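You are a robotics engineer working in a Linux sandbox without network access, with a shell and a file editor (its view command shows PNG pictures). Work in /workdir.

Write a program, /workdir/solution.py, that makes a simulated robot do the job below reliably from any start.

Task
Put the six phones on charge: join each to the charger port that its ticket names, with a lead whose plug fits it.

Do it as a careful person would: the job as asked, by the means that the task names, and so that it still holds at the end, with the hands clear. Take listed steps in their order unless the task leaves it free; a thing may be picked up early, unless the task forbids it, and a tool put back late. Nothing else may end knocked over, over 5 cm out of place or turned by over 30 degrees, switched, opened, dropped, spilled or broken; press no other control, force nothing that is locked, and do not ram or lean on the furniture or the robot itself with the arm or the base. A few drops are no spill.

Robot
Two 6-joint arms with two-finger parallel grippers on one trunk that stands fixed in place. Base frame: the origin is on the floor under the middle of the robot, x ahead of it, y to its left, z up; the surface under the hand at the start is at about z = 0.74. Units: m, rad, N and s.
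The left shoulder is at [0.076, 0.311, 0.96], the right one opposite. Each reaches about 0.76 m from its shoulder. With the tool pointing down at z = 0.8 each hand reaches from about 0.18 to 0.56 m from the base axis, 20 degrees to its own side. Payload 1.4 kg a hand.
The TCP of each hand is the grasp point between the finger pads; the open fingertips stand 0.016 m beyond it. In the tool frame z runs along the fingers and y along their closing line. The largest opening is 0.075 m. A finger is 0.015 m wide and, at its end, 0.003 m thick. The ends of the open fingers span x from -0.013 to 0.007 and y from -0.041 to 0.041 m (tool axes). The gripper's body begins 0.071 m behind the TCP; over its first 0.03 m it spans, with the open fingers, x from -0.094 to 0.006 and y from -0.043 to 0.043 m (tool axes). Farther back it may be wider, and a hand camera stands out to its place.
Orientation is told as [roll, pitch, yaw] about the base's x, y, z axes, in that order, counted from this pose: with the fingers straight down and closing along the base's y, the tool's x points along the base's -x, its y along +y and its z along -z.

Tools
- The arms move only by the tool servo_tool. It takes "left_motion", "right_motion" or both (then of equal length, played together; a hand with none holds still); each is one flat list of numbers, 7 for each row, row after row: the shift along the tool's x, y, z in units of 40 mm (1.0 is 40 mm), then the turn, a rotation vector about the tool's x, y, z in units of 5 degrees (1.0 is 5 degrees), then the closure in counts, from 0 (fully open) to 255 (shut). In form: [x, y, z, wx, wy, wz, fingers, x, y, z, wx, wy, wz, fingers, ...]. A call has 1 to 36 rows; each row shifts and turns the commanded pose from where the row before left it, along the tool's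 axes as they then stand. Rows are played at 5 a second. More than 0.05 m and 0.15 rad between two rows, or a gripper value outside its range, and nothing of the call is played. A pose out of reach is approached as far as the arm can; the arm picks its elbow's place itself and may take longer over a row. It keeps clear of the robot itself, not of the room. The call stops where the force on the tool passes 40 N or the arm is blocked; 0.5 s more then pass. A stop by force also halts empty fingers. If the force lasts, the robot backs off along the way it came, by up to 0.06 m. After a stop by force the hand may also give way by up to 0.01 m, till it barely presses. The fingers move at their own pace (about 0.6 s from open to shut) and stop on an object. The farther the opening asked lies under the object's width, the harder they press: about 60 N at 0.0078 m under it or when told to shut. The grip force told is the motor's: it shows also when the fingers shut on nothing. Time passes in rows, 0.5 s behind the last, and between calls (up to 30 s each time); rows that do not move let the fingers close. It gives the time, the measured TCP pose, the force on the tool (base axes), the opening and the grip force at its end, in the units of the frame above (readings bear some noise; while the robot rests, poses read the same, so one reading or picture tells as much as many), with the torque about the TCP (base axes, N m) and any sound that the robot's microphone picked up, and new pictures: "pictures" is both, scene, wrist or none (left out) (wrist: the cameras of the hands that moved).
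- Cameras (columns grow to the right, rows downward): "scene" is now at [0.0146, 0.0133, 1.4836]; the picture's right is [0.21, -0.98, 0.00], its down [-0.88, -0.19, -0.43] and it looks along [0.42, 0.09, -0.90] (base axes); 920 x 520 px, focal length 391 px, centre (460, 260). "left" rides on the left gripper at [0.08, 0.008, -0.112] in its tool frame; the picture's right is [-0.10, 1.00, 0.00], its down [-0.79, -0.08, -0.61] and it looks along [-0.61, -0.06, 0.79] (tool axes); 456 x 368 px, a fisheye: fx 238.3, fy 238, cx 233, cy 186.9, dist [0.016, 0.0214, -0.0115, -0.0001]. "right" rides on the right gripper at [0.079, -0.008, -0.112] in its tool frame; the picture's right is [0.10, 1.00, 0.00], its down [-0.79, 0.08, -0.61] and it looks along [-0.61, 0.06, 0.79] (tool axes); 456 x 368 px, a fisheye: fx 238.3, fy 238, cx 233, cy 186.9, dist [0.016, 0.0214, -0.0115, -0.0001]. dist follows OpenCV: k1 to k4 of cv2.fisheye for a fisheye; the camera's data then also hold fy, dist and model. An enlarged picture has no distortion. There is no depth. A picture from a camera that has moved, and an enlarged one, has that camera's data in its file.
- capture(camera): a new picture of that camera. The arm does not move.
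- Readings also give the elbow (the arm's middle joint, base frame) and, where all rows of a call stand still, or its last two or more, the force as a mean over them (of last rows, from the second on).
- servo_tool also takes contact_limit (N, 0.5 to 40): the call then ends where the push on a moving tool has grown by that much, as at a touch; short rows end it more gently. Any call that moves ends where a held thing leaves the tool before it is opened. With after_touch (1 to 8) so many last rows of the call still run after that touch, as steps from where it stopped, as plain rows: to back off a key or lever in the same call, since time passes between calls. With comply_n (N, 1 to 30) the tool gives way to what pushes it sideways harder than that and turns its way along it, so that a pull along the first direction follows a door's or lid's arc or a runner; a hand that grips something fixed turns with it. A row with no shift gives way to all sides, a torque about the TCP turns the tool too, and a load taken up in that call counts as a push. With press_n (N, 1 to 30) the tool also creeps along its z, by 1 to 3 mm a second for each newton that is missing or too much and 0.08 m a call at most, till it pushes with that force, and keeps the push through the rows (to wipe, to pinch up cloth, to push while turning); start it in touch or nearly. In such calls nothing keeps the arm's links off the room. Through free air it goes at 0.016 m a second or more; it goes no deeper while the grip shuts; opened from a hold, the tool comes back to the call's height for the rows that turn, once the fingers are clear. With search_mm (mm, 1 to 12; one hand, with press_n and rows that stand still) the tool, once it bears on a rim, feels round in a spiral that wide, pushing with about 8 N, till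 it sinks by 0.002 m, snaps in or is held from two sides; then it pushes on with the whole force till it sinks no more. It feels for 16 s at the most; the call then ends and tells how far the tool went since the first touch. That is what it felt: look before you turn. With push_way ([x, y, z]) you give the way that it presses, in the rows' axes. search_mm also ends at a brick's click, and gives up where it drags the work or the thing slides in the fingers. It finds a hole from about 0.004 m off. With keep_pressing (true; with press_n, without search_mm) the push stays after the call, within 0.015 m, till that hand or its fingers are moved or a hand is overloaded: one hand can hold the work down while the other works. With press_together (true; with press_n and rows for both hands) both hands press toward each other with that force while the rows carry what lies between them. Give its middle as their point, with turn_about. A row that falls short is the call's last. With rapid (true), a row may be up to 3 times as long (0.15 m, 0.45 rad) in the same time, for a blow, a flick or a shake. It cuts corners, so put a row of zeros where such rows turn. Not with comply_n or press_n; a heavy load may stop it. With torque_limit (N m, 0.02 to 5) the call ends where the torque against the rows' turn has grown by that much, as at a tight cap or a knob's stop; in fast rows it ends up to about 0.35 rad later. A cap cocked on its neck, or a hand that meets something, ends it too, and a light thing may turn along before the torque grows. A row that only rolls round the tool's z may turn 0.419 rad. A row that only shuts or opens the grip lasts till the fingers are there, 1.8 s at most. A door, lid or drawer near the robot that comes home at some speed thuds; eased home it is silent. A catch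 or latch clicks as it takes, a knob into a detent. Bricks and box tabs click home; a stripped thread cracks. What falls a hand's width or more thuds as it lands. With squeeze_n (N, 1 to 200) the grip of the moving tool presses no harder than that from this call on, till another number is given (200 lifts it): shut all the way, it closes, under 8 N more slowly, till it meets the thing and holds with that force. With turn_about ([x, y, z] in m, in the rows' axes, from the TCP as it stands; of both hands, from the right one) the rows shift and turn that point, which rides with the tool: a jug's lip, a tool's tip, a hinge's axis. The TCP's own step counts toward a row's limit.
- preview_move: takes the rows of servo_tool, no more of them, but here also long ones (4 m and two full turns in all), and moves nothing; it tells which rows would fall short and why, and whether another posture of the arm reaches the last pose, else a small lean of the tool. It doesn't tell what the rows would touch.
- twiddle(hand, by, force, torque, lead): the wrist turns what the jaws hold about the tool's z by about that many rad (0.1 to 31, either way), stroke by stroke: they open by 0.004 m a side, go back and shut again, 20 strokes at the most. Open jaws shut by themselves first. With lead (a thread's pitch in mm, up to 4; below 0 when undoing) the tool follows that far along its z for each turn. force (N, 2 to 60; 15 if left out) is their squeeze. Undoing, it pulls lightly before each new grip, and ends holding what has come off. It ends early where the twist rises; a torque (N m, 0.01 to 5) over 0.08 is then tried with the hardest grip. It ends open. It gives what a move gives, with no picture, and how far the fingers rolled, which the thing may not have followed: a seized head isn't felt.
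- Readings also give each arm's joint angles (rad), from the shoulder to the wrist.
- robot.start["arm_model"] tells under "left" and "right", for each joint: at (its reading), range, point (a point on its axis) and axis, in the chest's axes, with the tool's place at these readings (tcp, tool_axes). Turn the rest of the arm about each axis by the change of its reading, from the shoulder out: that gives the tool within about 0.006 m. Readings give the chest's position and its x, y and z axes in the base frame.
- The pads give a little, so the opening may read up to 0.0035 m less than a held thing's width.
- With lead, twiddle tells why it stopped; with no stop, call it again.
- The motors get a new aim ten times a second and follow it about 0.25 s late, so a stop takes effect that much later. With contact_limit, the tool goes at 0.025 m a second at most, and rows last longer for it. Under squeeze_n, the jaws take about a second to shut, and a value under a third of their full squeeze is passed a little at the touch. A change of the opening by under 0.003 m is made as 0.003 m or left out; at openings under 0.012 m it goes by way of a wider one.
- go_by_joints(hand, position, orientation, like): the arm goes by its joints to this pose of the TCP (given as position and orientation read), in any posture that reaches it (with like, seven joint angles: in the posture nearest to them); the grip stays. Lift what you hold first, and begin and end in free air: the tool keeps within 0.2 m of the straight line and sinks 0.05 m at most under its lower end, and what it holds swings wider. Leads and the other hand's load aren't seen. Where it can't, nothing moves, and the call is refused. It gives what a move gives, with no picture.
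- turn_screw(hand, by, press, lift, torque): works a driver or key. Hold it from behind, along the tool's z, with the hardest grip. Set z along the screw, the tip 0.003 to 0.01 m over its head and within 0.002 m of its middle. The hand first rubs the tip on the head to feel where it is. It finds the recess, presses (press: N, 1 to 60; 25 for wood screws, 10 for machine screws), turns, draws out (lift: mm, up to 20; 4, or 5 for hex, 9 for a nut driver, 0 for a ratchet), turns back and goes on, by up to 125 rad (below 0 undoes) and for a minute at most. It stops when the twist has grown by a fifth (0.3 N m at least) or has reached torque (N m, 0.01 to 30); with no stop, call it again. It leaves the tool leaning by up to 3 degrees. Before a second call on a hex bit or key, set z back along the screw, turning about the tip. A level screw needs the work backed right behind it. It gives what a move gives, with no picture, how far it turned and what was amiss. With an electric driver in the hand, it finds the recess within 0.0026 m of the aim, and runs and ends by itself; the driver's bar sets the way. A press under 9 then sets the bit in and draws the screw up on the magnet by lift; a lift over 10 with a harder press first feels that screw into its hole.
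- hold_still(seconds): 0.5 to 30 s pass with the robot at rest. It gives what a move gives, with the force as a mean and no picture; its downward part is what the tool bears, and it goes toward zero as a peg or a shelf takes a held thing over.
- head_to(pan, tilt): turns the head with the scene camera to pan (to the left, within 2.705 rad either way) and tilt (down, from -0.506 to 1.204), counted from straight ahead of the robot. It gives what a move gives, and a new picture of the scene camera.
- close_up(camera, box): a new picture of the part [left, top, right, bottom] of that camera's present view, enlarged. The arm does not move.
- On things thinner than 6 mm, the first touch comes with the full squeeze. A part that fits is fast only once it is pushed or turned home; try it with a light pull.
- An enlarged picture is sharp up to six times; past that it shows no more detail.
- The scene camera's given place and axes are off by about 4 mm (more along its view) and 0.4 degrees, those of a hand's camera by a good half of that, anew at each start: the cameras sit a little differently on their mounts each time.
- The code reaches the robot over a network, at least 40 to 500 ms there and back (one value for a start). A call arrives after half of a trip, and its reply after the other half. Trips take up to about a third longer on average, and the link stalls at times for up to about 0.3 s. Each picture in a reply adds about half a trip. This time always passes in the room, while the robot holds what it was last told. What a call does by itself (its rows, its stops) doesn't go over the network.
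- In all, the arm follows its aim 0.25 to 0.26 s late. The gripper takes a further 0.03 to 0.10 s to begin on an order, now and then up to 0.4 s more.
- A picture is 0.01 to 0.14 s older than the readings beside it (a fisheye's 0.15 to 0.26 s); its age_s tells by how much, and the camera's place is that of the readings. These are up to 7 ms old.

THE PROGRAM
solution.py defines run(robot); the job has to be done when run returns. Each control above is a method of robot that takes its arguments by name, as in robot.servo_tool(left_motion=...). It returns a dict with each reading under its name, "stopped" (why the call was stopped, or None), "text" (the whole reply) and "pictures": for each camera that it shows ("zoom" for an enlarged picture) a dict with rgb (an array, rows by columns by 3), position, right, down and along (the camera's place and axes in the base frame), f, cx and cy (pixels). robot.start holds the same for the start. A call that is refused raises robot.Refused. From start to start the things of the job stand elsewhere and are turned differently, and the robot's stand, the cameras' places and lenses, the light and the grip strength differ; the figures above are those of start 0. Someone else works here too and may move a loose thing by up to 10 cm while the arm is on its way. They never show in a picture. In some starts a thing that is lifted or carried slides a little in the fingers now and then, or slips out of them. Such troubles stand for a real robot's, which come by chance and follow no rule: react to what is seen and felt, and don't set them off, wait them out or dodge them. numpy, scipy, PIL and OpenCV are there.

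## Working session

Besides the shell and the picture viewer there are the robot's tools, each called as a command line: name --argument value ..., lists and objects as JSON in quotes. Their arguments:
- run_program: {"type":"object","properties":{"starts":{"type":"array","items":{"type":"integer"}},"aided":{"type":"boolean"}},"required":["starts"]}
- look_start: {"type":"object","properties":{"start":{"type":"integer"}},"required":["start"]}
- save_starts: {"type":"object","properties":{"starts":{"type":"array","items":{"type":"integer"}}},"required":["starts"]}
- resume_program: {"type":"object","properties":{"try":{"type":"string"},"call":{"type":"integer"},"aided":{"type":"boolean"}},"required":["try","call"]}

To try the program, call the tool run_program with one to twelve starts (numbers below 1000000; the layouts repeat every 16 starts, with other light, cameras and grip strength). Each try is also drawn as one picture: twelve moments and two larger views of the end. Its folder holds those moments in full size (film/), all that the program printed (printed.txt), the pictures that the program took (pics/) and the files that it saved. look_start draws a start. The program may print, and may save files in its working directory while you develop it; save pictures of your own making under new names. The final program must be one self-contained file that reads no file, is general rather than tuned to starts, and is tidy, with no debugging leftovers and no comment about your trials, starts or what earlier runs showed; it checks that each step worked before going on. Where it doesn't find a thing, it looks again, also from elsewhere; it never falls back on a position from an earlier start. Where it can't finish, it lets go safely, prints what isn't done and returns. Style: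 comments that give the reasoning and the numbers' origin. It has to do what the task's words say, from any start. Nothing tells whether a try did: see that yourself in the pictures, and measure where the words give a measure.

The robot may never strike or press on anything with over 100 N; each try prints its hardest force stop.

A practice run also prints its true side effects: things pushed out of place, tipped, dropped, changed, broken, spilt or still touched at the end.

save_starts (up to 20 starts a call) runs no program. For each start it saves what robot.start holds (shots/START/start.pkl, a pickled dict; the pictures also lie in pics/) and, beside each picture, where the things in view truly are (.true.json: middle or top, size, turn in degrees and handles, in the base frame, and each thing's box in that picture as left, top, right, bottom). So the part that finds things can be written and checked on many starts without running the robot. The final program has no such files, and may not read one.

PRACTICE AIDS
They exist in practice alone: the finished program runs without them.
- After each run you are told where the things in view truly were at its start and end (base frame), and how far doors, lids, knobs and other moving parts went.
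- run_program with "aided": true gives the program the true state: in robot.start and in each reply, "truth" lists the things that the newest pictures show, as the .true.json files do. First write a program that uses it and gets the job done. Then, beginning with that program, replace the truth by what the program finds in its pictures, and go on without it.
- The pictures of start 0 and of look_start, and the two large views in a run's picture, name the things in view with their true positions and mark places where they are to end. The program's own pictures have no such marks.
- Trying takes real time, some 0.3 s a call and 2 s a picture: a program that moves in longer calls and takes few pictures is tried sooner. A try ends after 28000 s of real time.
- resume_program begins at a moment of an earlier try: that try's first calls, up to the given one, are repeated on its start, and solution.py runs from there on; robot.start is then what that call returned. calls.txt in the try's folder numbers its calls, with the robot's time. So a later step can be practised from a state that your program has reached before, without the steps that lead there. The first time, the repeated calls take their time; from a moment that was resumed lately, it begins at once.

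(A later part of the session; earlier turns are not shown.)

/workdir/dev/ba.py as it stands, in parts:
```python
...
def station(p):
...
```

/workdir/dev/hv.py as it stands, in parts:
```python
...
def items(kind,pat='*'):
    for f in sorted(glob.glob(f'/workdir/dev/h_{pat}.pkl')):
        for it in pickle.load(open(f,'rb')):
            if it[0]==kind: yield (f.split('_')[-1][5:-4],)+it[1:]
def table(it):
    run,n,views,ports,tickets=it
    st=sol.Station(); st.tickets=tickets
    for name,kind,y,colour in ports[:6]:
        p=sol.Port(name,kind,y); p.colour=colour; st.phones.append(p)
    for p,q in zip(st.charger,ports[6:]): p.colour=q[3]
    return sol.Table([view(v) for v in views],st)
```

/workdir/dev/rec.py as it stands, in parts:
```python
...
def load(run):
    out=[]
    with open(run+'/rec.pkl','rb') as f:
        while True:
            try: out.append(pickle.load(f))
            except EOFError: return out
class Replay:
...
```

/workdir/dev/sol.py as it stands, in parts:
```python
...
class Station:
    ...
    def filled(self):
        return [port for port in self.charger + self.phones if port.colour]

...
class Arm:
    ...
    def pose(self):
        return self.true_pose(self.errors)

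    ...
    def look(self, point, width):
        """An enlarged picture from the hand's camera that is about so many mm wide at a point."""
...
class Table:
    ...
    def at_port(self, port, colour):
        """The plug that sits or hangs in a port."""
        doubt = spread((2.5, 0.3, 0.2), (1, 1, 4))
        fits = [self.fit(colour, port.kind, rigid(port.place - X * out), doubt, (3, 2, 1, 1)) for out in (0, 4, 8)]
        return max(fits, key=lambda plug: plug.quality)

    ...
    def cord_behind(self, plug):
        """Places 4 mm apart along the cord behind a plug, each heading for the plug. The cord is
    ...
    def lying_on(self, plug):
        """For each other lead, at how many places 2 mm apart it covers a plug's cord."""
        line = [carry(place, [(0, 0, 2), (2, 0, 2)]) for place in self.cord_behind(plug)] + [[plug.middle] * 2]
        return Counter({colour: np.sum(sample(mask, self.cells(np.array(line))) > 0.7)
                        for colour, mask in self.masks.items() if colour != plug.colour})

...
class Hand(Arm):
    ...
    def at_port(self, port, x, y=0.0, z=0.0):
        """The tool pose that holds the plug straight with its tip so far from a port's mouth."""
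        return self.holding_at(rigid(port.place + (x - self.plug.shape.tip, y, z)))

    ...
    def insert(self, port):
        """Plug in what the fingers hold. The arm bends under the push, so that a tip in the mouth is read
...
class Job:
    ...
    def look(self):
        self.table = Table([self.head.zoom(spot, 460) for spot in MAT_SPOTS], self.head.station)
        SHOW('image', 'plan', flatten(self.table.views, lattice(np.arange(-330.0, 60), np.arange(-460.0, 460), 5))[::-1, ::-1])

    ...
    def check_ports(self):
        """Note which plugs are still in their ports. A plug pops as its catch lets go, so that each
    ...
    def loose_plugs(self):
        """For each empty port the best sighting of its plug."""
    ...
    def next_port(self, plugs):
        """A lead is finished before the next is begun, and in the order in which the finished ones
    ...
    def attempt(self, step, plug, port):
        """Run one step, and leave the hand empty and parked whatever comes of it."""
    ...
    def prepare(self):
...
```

```bash
cd /workdir; cat dev/wrapper.py; cat dev/rec.py; cat dev/hyb.py; cat dev/ed.py; cat dev/foreign.py; cat dev/ev.py; cat dev/plans.py
```

```text
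import sys,time; sys.path.insert(0,'/workdir/dev')
import sol
from rec import Rec
import dbg
def run(robot):
    robot=Rec(robot); dbg.install(robot,log=open('log.txt','w')); t0=time.time()
    sol.run(robot)
    print('T %.0f'%(time.time()-t0))
"""Recorder / replayer of robot calls (development only)."""
import pickle, cv2, numpy as np
def pack(r):
    r=dict(r); ps={}
    for k,p in (r.get('pictures') or {}).items():
        p=dict(p); p['rgb']=cv2.imencode('.png',np.ascontiguousarray(p['rgb']),[cv2.IMWRITE_PNG_COMPRESSION,1])[1].tobytes(); ps[k]=p
    r['pictures']=ps; return r
def unpack(r):
    r=dict(r); ps={}
    for k,p in r['pictures'].items():
        p=dict(p); p['rgb']=cv2.imdecode(np.frombuffer(p['rgb'],np.uint8),1); ps[k]=p
    r['pictures']=ps; return r
class Rec:
    def __init__(s,robot):
        s.robot=robot; s.start=robot.start; s.Refused=robot.Refused; s.f=open('rec.pkl','wb'); s.n=0; s.last=robot.start
        pickle.dump(('start',{},pack(robot.start)),s.f)
    def __getattr__(s,name):
        def call(**kw):
            r=getattr(s.robot,name)(**kw); s.n+=1; s.last=r
            pickle.dump((name,kw,pack(r)),s.f); s.f.flush(); return r
        return call
def load(run):
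    out=[]
    with open(run+'/rec.pkl','rb') as f:
        while True:
            try: out.append(pickle.load(f))
            except EOFError: return out
class Replay:
    class Refused(Exception): pass
    def __init__(s,run): s.log=load(run); s.start=unpack(s.log[0][2]); s.n=0; s.last=s.start
    def __getattr__(s,name):
        def call(**kw):
            s.n+=1
            if s.n>=len(s.log): raise SystemExit('end of record')
            if s.log[s.n][0]!=name: raise SystemExit(f'diverged at {s.n}: {name} vs {s.log[s.n][0]}')
            s.last=unpack(s.log[s.n][2]); return s.last
        return call
import rec
class Hybrid:
    """Replays a record up to call N, then goes live."""
    def __init__(s,run,N,robot):
        s.R=rec.Replay(run); s.N=N; s.live=rec.Rec(robot); s.start=s.R.start; s.Refused=robot.Refused; s.n=0; s.last=s.start
    def __getattr__(s,name):
        def call(**kw):
            s.n+=1
            s.last=getattr(s.R if s.n<=s.N else s.live,name)(**kw); return s.last
        return call
def edit(p,*pairs):
    p='/workdir/src/'+p; s=open(p).read()
    for a,b in pairs:
        if isinstance(a,tuple):
            i=s.index(a[0]); j=s.index(a[1],i) if a[1] else len(s); s=s[:i]+b+s[j:]
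        else:
            assert s.count(a)==1,(p,a,s.count(a)); s=s.replace(a,b)
    open(p,'w').write(s)
import sys,pickle,glob; sys.path.insert(0,'/workdir/dev')
import numpy as np, old, cv2
from old import *
def foreign(h):
    view,pose,shape,colour=h['view'],h['pose'],SHAPES[h['kind']],h['colour']
    rgb=cv2.GaussianBlur(view.rgb.astype(np.float32),(0,0),2)/h['mat']
    mm=view.f/np.linalg.norm(carry(pose,shape.middle)-view.pose[:3,3])
    disk=lambda d: cv2.getStructuringElement(cv2.MORPH_ELLIPSE,(int(d*mm)|1,)*2)
    top=corners((-0.7*shape.length,1),(0.7-shape.width/2,shape.width/2-0.7),[shape.height/2])
    body=view.cover([carry(pose,top)])*(view.cover(h['fingers'])==0)
    light=rgb.mean(2); tint=rgb@OPPONENTS/(light+0.1)
    if colour=='black': bad=(np.abs(tint)>0.25)|(light>1.0)
    elif colour=='white': bad=(np.abs(tint)>0.25)|(light<0.3)
    else:
        own=np.array(COLOURS[colour]); t=tint/(own@OPPONENTS/(own.mean()+0.1))
        bad=(t.real<0.12)|(np.abs(t.imag)>0.2+0.3*t.real)
    bad=cv2.morphologyEx((bad*body).astype(np.uint8),cv2.MORPH_OPEN,disk(1.5))
    return bad.sum()/mm**2,bad,body
if __name__=='__main__':
    H=[h for f in sorted(glob.glob('dev/held_*.pkl')) for h in pickle.load(open(f,'rb'))]
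    S=sorted(((*foreign(h),h) for h in H),key=lambda t:-t[0])
    print(len(S),np.round([s[0] for s in S[:60]]))
    S=S[:29]+[s for s in S[29:] if s[3]['run'][-2:]=='44' and s[3]['n'] in (374,379)]+S[29:]
    ims=[]
    for a,bad,body,h in S[:32]:
        im=h['view'].rgb[...,::-1].copy(); im=(255*(im/255.)**.7).astype(np.uint8)
        for m,c in((body,(0,255,0)),(bad,(0,0,255))): cv2.drawContours(im,cv2.findContours(m.astype(np.uint8),cv2.RETR_LIST,cv2.CHAIN_APPROX_NONE)[0],-1,c,1)
        im=cv2.resize(im[::-1,::-1][60:400,60:400],(210,210),interpolation=cv2.INTER_AREA); cv2.putText(im,'%s %d %s a%.0f q%.2f'%(h['run'][-2:],h['n'],'G' if h['first'] else 'C',a,h['q']),(2,12),0,.42,(0,255,255),1); ims.append(im)
    cv2.imwrite('v/a.png',np.vstack([np.hstack(ims[k:k+8]) for k in range(0,32,8)]))
import sys,re
for run in sys.argv[1:]:
    print('==',run); cur=''
    for line in open(run+'/log.txt'):
        m=re.match(r'\[(\d+)\] (\w+)(.*)',line)
        if not m:
            if line.strip() and not line.startswith((' ','[')): cur+='\n'+line.strip()[:150]
            continue
        n,k,r=m.groups()
        if k=='MOVE': cur+=f'\n[{n}]'+r.replace(' plug','').replace(' from the left','').replace('charger ','').replace(' land 0 slide 0 room 7','').replace("'",'')
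        elif k=='RESULT': cur+=' '+('HIT' if 'True' in r else 'miss')+re.search(r'rock (\d)',r)[1].replace('0','')
        elif k=='heard' and 'snap' not in r: cur+=f' <{n}{r}>'
        elif k in('SETBACK','DONE','NOTE'): cur+=f' {k}[{n}]{r[:60]}'
        elif k=='stopped': cur+=f' STOP[{n}]'+('force' if 'force' in r else r[:70])
    print(cur[1:])
import sys,glob,cv2,numpy as np
# usage: plans.py cols run:n,n,n run:n ...   (plan pictures, cropped)
ims=[]
for a in sys.argv[2:]:
    run,ns=a.split(':'); d=glob.glob(f'/workdir/runs/{run.replace("s","_start")}')[0]
    fs=sorted(glob.glob(d+'/ov/*_plan.jpg')); num=[int(f.split('/')[-1][:4]) for f in fs]
    for n in map(int,ns.split(',')):
        k=max(i for i,m in enumerate(num) if m<=n); im=cv2.imread(fs[k])[20:340,30:-30].copy()
        cv2.putText(im,f'{run} {num[k]}',(5,310),0,.5,(0,255,255),1); ims.append(im)
c=int(sys.argv[1]); ims+=[ims[0]*0]*(-len(ims)%c)
cv2.imwrite('/workdir/v/a.png',np.vstack([np.hstack(ims[k:k+c]) for k in range(0,len(ims),c)]))
```

```bash
cd /workdir; python3 dev/ev.py runs/035_start37 runs/035_start41 | cut -c1-200; cat dev/order.py
```

```text
== runs/035_start37
[47] teal wide [-28. 214.] -12 port 2 [l] q1.48   HIT
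[83] teal small [-34. 167.] 17 phone 1 [l] q1.49   HIT
[120] black pin [-103.  296.] 61 phone 2 [l] q1.47 land 0 slide 0 room -2   NOTE[120] tow left [-153.  219.] [-60. -46.] NOTE[127] tow grip 2.7
[136] black wide [-130.  334.] 34 port 4 [l] q1.46   HIT
[172] black pin [-123.  259.] 53 phone 2 [l] q1.41 land 0 slide 38 room -2   <185 pop> STOP[204]: stopped in row 11 (left hand): the arm was blocked; the commanded po STOP[205]: stopped in row 11 (lef
[215] teal small [-23. 382.] 127 phone 1 [l] q0.93 REVERSED HOLD2
[238] teal small [-120.  357.] 143 phone 1 [l] q1.39 REVERSED  SETBACK[242] the teal small plug is not where it was seen
[249] pink wide [-72. 111.] -10 port 6 [l] q1.49   HIT
[283] pink small [-56.  37.] 23 phone 3 [l, r] q1.50 land -15 slide 3 room 7   HIT
[323] white small [-107.  -39.] -2 phone 4 [l, r] q1.47 land 0 slide 5 room 7   HIT
[362] white wide [-107.    3.] -2 port 1 [l, r] q1.29 land -6 slide 26 room 7   HIT
[402] yellow wide [ -91. -266.] -20 port 5 [r] q1.49   HIT
[435] yellow small [ -99. -308.] -25 phone 5 [r] q1.50   HIT
[472] brown pin [-122. -163.] 16 phone 6 [r] q1.49 land 0 slide 5 room 7   HIT
[505] brown wide [-133. -122.] 12 port 3 [l, r] q1.19 land -30 slide 39 room 7   HIT
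[541] teal small [-120.  356.] 137 phone 1 [l] q1.42 REVERSED  SETBACK[545] the teal small plug is not where it was seen
[552] teal small [-120.  356.] 137 phone 1 [l] q1.41 REVERSED  NOTE[552] tow left [-102.  340.] [ 38. -35.] NOTE[559] tow grip 3.1
[568] teal small [-84. 324.] 148 phone 1 [l] q1.47 REVERSED  SETBACK[574] the teal small plug is not where it was seen
[581] teal small [-84. 324.] 148 phone 1 [l] q1.47 REVERSED 
[604] teal small [-117.  292.] 123 phone 1 [l] q1.39 REVERSED  NOTE[604] tow left [-104.  272.] [ 22. -34.] NOTE[611] tow grip 2.7
[620] teal small [-95. 271.] 121 phone 1 [l] q1.44 REVERSED 
[643] teal small [-116.  231.] 112 phone 1 [l] q1.47 REVERSED 
[666] teal small [-155.  235.] 117 phone 1 [l] q1.48 REVERSED  NOTE[666] tow left [-145.  213.] [ 14. -29.] STOP[673]: stopped in row 1 (left hand): the held thing left the tool; the comm NOTE[673] to
[682] teal small [-136.  226.] 111 phone 1 [l] q1.45 REVERSED 
[705] teal small [-152.  201.] 104 phone 1 [l] q1.32 REVERSED  NOTE[712] propped 3.0
[727] teal small [-117.  217.] 83 phone 1 [l] q1.25 land 12 slide 0 room 7   NOTE[736] propped 7.7 miss miss miss miss SETBACK[823] the teal small plug does not go into phone 1 from the left DONE[834]
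== runs/035_start41
[47] yellow wide [ -59. -308.] 26 port 5 [r] q1.48   HIT
[82] yellow small [ -37. -337.] -30 phone 5 [r] q1.50   HIT
[120] brown wide [-56. -92.] 2 port 3 [l, r] q1.50   HIT
[153] brown pin [ -62. -174.] -8 phone 6 [r] q1.50   STOP[176]: stopped in row 12 (right hand): the arm was blocked; the commanded p HIT3
[186] pink wide [-90.  99.] 31 port 6 [l, r] q1.50   HIT
[220] pink small [-66.  64.] 38 phone 3 [l, r] q1.50   HIT
[260] white small [-85. -41.] 46 phone 4 [l, r] q0.83 land 0 slide 0 room -2   NOTE[260] tow right [-144. -117.] [ 19. -78.] NOTE[267] tow grip 2.3 <268 pop> NOTE[276] lost charger port 3 brown wide p
[276] brown wide [-37.  -7.] 48 port 3 [l, r] q1.09  HOLD5 NOTE[283] propped 7.2 SETBACK[290] the brown wide plug sits badly in the fingers
[301] brown wide [-83.  34.] 7 port 3 [l, r] q1.45   SETBACK[315] the brown wide plug is on its side or has slipped
[326] white wide [-83. -51.] 61 port 1 [r] q1.20 land 21 slide 0 room 2   NOTE[340] handed over
[351] white small [-72.   9.] 56 phone 4 [l, r] q1.46   HIT
[389] white wide [-134.   78.] 71 port 1 [l, r] q1.47   HIT
[423] teal wide [-102.  228.] -13 port 2 [l] q1.48 land 15 slide 7 room 7   HIT
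[466] teal small [-86. 185.] 53 phone 1 [l] q1.50   HIT
[503] black wide [-53. 268.] 2 port 4 [l] q1.48   HIT
[541] black pin [-26. 225.] 75 phone 2 [l] q1.36  HOLD5 SETBACK[556] the black pin plug sits badly in the fingers
[567] black pin [-110.  287.] 60 phone 2 [l] q1.37 land 3 slide 0 room -2   HIT
[601] brown wide [-99.   4.] 10 port 3 [l, r] q0.75 land 3 slide 16 room 4   SETBACK[618] the brown wide plug is on its side or has slipped
[629] brown wide [-136.   24.] 10 port 3 [l, r] q0.56 land 21 slide 0 room 5   NOTE[638] propped 4.1 SETBACK[644] the brown wide plug is on its side or has slipped
[655] brown wide [-99.  -4.] -9 port 3 [l, r] q0.52 land 12 slide 12 room 5   SETBACK[659] the brown wide plug is not where it was seen
[666] brown wide [-99.  -4.] -9 port 3 [l, r] q0.51 land 12 slide 12 room 5   SETBACK[675] the brown wide plug is not where it was seen
[682] brown wide [-99.  -4.] -9 port 3 [l, r] q0.51 land 6 slide 12 room 5   SETBACK[686] the brown wide plug is not where it was seen
[693] brown wide [-99.  -4.] -9 port 3 [l, r] q0.51 land 6 slide 12 room 5   SETBACK[697] the brown wide plug is not where it was seen
[704] brown wide [-99.  -4.] -9 port 3 [l, r] q0.51 land 6 slide 12 room 5   SETBACK[708] the brown wide plug is not where it was seen
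[715] brown wide [-99.  -4.] -9 port 3 [l, r] q0.51 land 6 slide 12 room 5   SETBACK[724] the brown wide plug is not where it was seen
[731] brown wide [-99.  -4.] -9 port 3 [l, r] q0.51 land 6 slide 12 room 5   SETBACK[735] the brown wide plug is not where it was seen
[742] brown wide [-99.  -4.] -9 port 3 [l, r] q0.51 land 6 slide 12 room 5   SETBACK[746] the brown wide plug is not where it was seen
[753] brown wide [-99.  -4.] -9 port 3 [l, r] q0.51 land 6 slide 12 room 5   SETBACK[757] the brown wide plug is not where it was seen DONE[764] 11
import sys,pickle; sys.path.insert(0,'/workdir/dev')
import numpy as np, sol
from sol import *
from functools import cache
D=pickle.load(open('dev/first.pkl','rb'))
tot=np.zeros(2)
for L in sorted(D):
    P=[Plug(c,k,p) for c,k,p,_,_ in D[L]]; ys=[d[3][1] for d in D[L]]; n=len(P)
    mate=[next(j for j in range(n) if j!=i and P[j].colour==P[i].colour) for i in range(n)]
    half=np.zeros((n,n)); full=np.zeros((n,n))
    for i in range(n):
        y,o=ys[i],ys[mate[i]]
        bend=carry(P[mate[i]].pose,-230*X)[:2]
        h=line_through((0,y),(-50,y),bend); f=line_through((0,y),(-50,y),(-210,(y+o)/2),(-50,o),(0,o))
        for j in range(n):
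            if j!=i: half[i,j]=overlap(h,P[j]); full[i,j]=overlap(f,P[j])*(j!=mate[i])
    def solve(bylead):
        @cache
        def best(S):
            if not S: return 0,()
            opts=[]
            begun=[i for i in S if mate[i] not in S]
            for i in (begun if bylead and begun else S):
                R=tuple(j for j in S if j!=i); M=half if mate[i] in S else full
                c=M[i,list(R)].sum(); b=best(R); opts.append((c+b[0],((i,c),)+b[1]))
            return min(opts)
        return best(tuple(range(n)))
    a,b=solve(True),solve(False); tot+=a[0],b[0]
    print(L,'%.2f %.2f'%(a[0],b[0]),' '.join(P[i].colour[:3]+P[i].kind[0]+('(%.1f)'%c if c>.25 else '') for i,c in b[1]), '|',{P[i].colour[:3]+P[i].kind[0]:{k[:3]:int(v) for k,v in D[L][i][4].items() if v} for i in range(n) if any(D[L][i][4].values())} if L in(1,9,14,7,5) else '')
print(tot)
```

```bash
cd /workdir; python3 dev/plans.py 2 035s37:47,120,172,215,238,727 035s41:47,260,276,601
```

```text
(no output)
```

View /workdir/v/a.png

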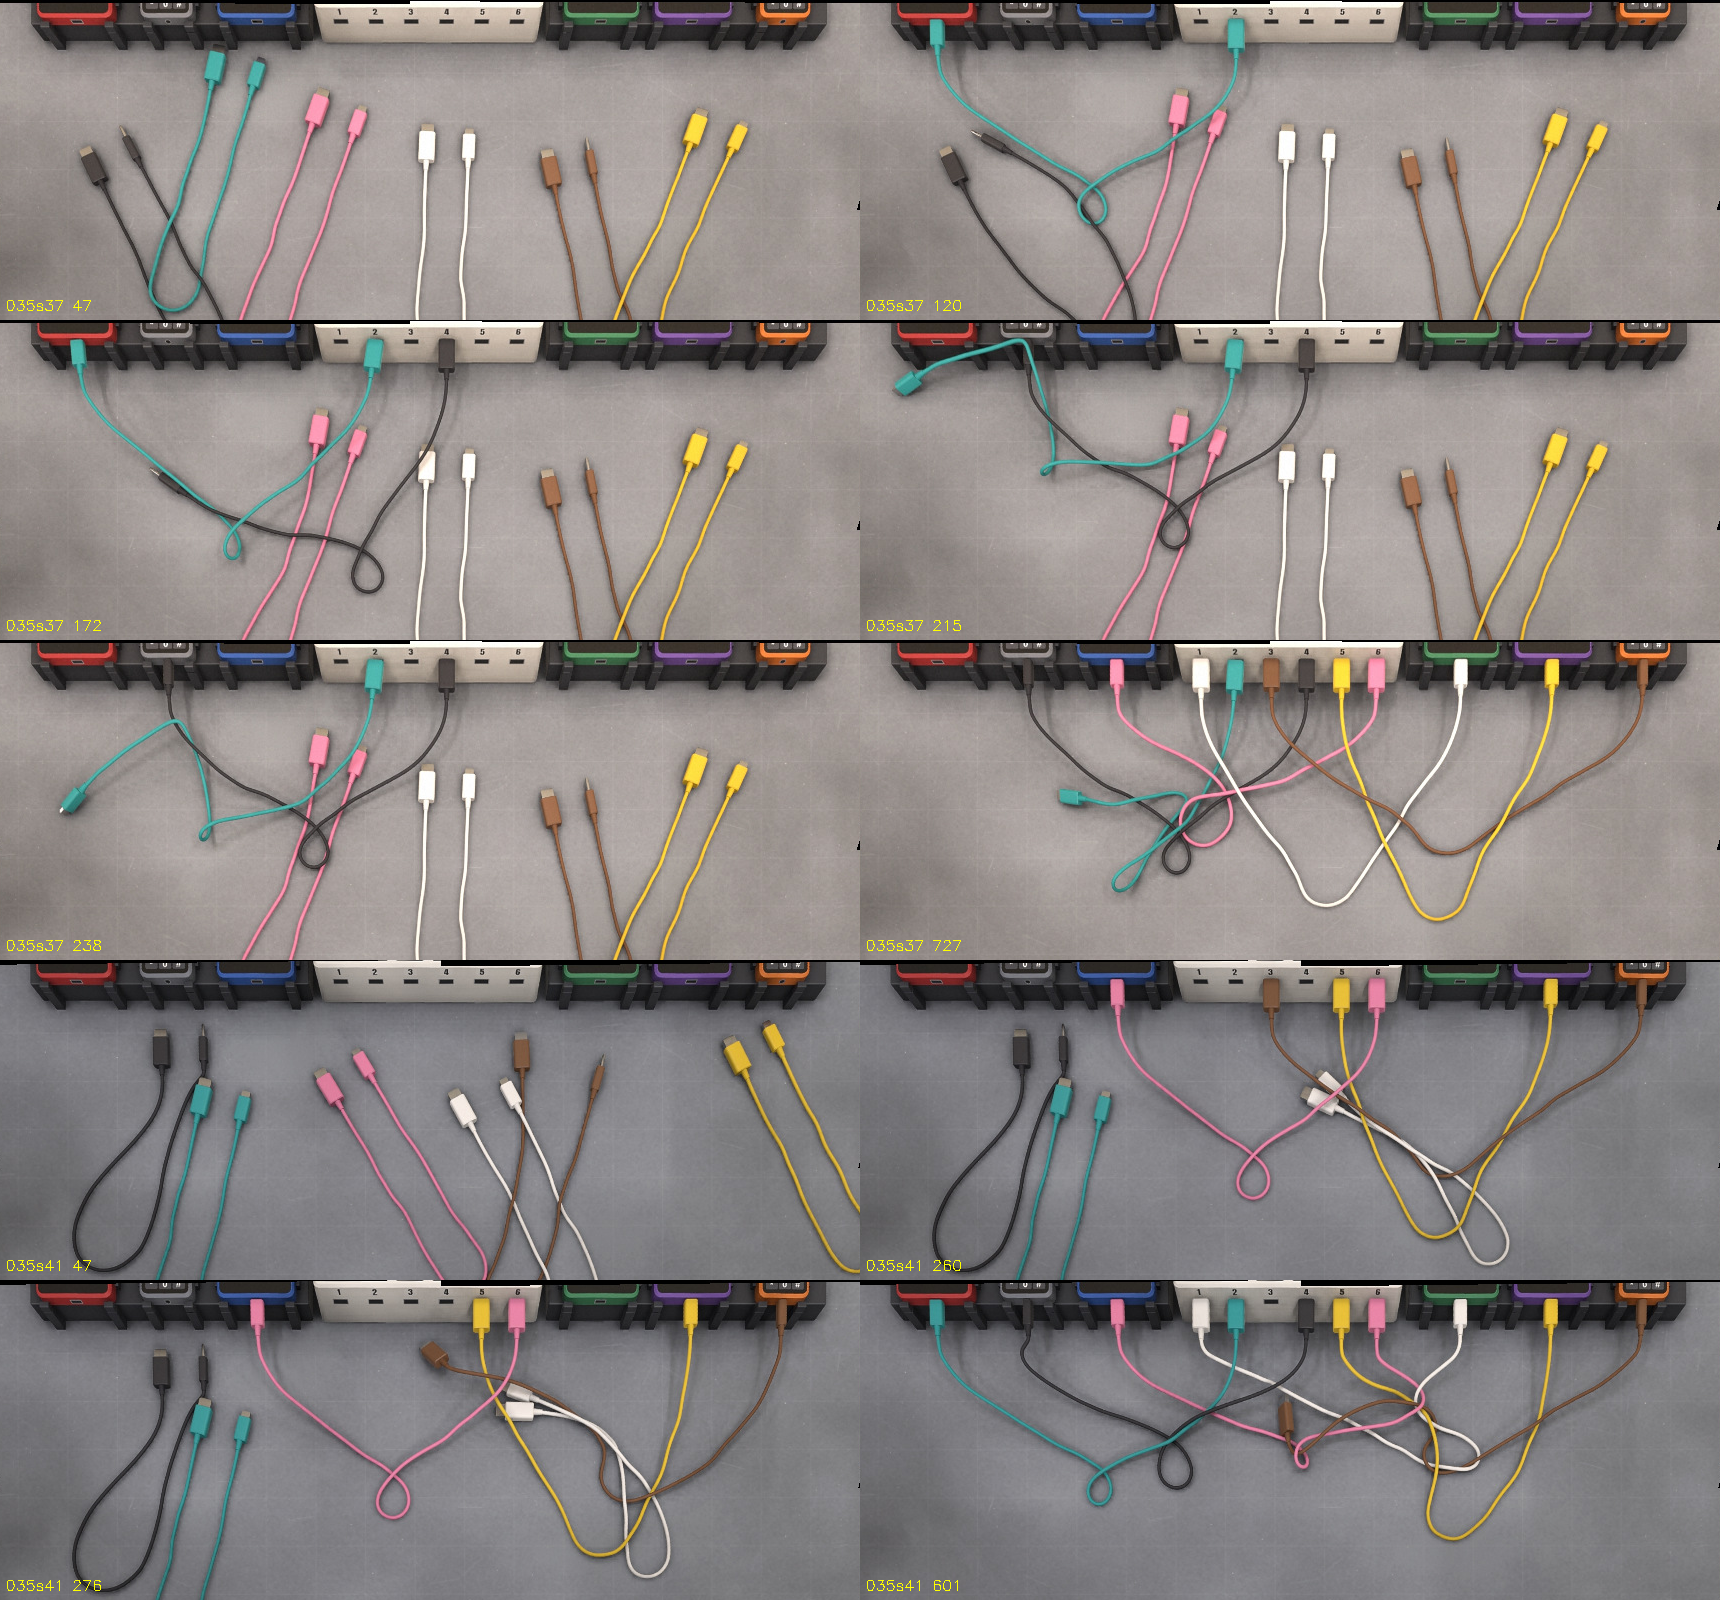

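```bash
cd /workdir; mkdir -p dev/states; cat > dev/dump.py <<'E'
"""usage: dump.py module run...  Replays runs; saves the job's state before each look and what each look showed."""
import sys,pickle,importlib,os; sys.path.insert(0,'/workdir/dev')
import numpy as np, rec
M=importlib.import_module(sys.argv[1]); M.DBG=lambda *a:None; M.SHOW=lambda *a:None
class P(pickle.Pickler):
    def persistent_id(s,o):
        if isinstance(o,rec.Replay): return 'robot'
        if isinstance(o,M.Table): return 'none'
for run in sys.argv[2:]:
    R=rec.Replay(run); name=os.path.basename(run).replace('_start','s'); steps=[]
    class Job(M.Job): pass
    job=M.Job(R)
    try:
        job.prepare()
        while True:
            n=R.n
            keep=job.head.overview.rgb; job.head.overview.rgb=None
            with open(f'dev/states/{name}_{n}.pkl','wb') as f: P(f).dump(job)
            job.head.overview.rgb=keep
            job.look(); job.check_ports()
            st=dict(n=n,filled={p.name:p.colour for p in job.head.station.filled()},leads={c:[(p.name,p.kind,p.place[1]) for p in ps] for c,ps in job.leads.items()},cords={c:p.astype(np.float32) for c,p in job.table.cords.items()},plugs={},chosen=None); steps.append(st)
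            if job.suspects:
                port=job.suspects.pop(); job.attempt(job.reseat,job.table.at_port(port,port.colour),port); continue
            plugs={port:plug for port,plug in job.loose_plugs().items() if job.tries[port]<M.TRIES}
            if not plugs: break
            st['plugs']={port.name:(p.colour,p.kind,p.pose.copy(),p.quality,np.array([c[:2,3] for c in job.table.cord_behind(p)]),dict(job.table.lying_on(p))) for port,p in plugs.items()}
            port=job.next_port(plugs); st['chosen']=port.name
            job.attempt(job.connect,plugs[port],port)
    except SystemExit as e: print(name,e)
    pickle.dump(steps,open(f'dev/states/{name}_steps.pkl','wb')); print(name,len(steps),R.n,flush=True)
E
cat src/c_*.py | head -60; ls runs | tail -30 | tr '\n' ' '; df -h /workdir | tail -1
export OMP_NUM_THREADS=1 OPENBLAS_NUM_THREADS=1
(nohup python3 dev/dump.py old runs/035_start{37,33,35,39,56,42} > /tmp/d1.log 2>&1 &) ; (nohup python3 dev/dump.py old runs/035_start{41,43,44,45,46,47} > /tmp/d2.log 2>&1 &)
```

```text
# ---------------------------------------------------------------- the head camera

MAT_IN_BASE = 740.0  # the task gives the height of the surface


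def best_match(image, template):
    """Score and middle (row, column) of the place where a template fits an image best."""
    score = cv2.matchTemplate(image, template.astype(np.float32), cv2.TM_CCOEFF_NORMED)
    at = np.unravel_index(score.argmax(), score.shape)
    return score[at], np.array(at) + (np.array(template.shape) - 1) / 2


def find_charger(view):
    """Pose of the station in the base frame, from the white top with its six black plates."""
    step = 2.0
    plan = lattice(np.arange(-10, 75, step), np.arange(-116, 117, step), CHARGER_TOP)
    template = (plan[..., 0] > -30) & (np.abs(plan[..., 1]) < CHARGER_HALF)
    on_plate = np.abs(plan[..., 1] % PORT_PITCH - PORT_PITCH / 2) < NUMBER_HALF[1]
    template = template * (1 - 0.7 * (on_plate & (np.abs(plan[..., 0] - NUMBER_X) < NUMBER_HALF[0])))
    field = lattice(np.arange(-450, 450, step), np.arange(-550, 550, step), CHARGER_TOP)
    found = []
    for yaw in np.arange(-30, 31, 2) * DEG:
        frame = rigid((500, 0, MAT_IN_BASE)) @ turned(Z, yaw)
        score, at = best_match(flatten([view], carry(frame, field)).mean(2), template)
        found.append((score, frame @ rigid(field[0, 0] + np.r_[at * step, 0] - plan.mean((0, 1)))))
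    score, pose = max(found, key=lambda pair: pair[0])
    return pose if score > 0.55 else None


def glyph(image):
    """The largest bright blot of a grey image, cut out and scaled to a common size."""
    labels, _ = ndimage.label(image > (np.percentile(image, 5) + np.percentile(image, 95)) / 2)
    largest = 1 + np.bincount(labels.ravel())[1:].argmax()
    rows, columns = ndimage.find_objects(labels)[largest - 1]
    middle, half = (columns.start + columns.stop - 1) / 2, (rows.stop - rows.start) * 0.35
    grid = lattice(np.linspace(rows.start, rows.stop - 1, 40), np.linspace(middle - half, middle + half, 28), 0)
    shape = cv2.GaussianBlur(sample((labels == largest).astype(np.float32), grid[..., 1::-1]), (0, 0), 1.0)
    shape -= shape.mean()
    return shape.ravel() / np.linalg.norm(shape)


def find_opening(views, y, kind, slack):
    """How well (up to 1) and at which y the station's face shows an empty port: a dark opening in a light rim."""
    step = 0.2
    near = lattice(0, np.arange(-8, 8.1, step), np.arange(-4, 4.1, step))
    face = lattice(0, y + np.arange(-8 - slack, 8.1 + slack, step), PORT_HEIGHT + np.arange(-6, 6.1, step))
    if kind == "pin":
        gap = np.linalg.norm(near, axis=2) - OPENING[kind][0]
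    else:
        gap = (np.abs(near[..., 1:]) - OPENING[kind]).max(2)
    light = (gap > 0) * np.where((gap < 0.7) | (kind == "wide"), 1, 0.4)  # the charger is white all round
    score, (row, _) = best_match(flatten(views, face).min(2), ndimage.gaussian_filter(light, 2))
    return score, face[0, 0, 1] + row * step


class Head:
    """The scene camera: surveys the station once and shows the mat whenever it is asked to."""

029_start11 029_start5 029_start8 029_start9 030_start11 031_start11 032_start13 032_start14 032_start15 032_start28 033_start14 033_start15 033_start19 033_start25 034_start32 034_start34 034_start36 034_start38 035_start33 035_start35 035_start37 035_start39 035_start41 035_start42 035_start43 035_start44 035_start45 035_start46 035_start47 035_start56 /dev/vda        252G   12G   70G  14% /
```

```bash
sleep 420; cat /tmp/d1.log /tmp/d2.log
```

```text
035s37 27 834
035s33 18 575
035s35 14 517
035s39 33 1012
035s56 13 479
035s41 29 764
035s43 14 507
035s44 17 592
035s45 13 487
035s46 16 524
035s47 14 514
```

```bash
cd /workdir; cat > dev/half.py <<'E'
import sys,pickle,glob; sys.path.insert(0,'/workdir/dev')
import numpy as np,cv2
def px(p): p=np.atleast_2d(p); return np.c_[(480-p[:,1])*.36,(10-p[:,0])*.36].round().astype(int)
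ims=[]
for f in sorted(glob.glob('dev/states/035*_steps.pkl')):
    S=pickle.load(open(f,'rb'))
    for a,b,c in zip(S,S[1:],S[2:]):
        if not a['chosen']: continue
        col=a['plugs'][a['chosen']][0]
        if col in a['filled'].values() or b['filled'].get(a['chosen'])!=col: continue
        im=np.full((152,346,3),255,np.uint8)
        for st,k in((a,(200,200,200)),(c,(120,220,120)),(b,(0,0,200))):
            for x,y in px(st['cords'][col]): cv2.circle(im,(x,y),0,k,-1)
        cv2.putText(im,f"{f.split('/')[-1][4:6]} {a['n']} {col}",(2,148),0,.35,(0,0,0),1); im[-1]=0; im[:,-1]=0; ims.append(im)
print(len(ims)); ims=ims[:55]; ims+=[ims[0]*0]*(-len(ims)%5)
cv2.imwrite('v/a.png',np.vstack([np.hstack(ims[k:k+5]) for k in range(0,len(ims),5)]))
E
python3 dev/half.py
```

```text
72
```

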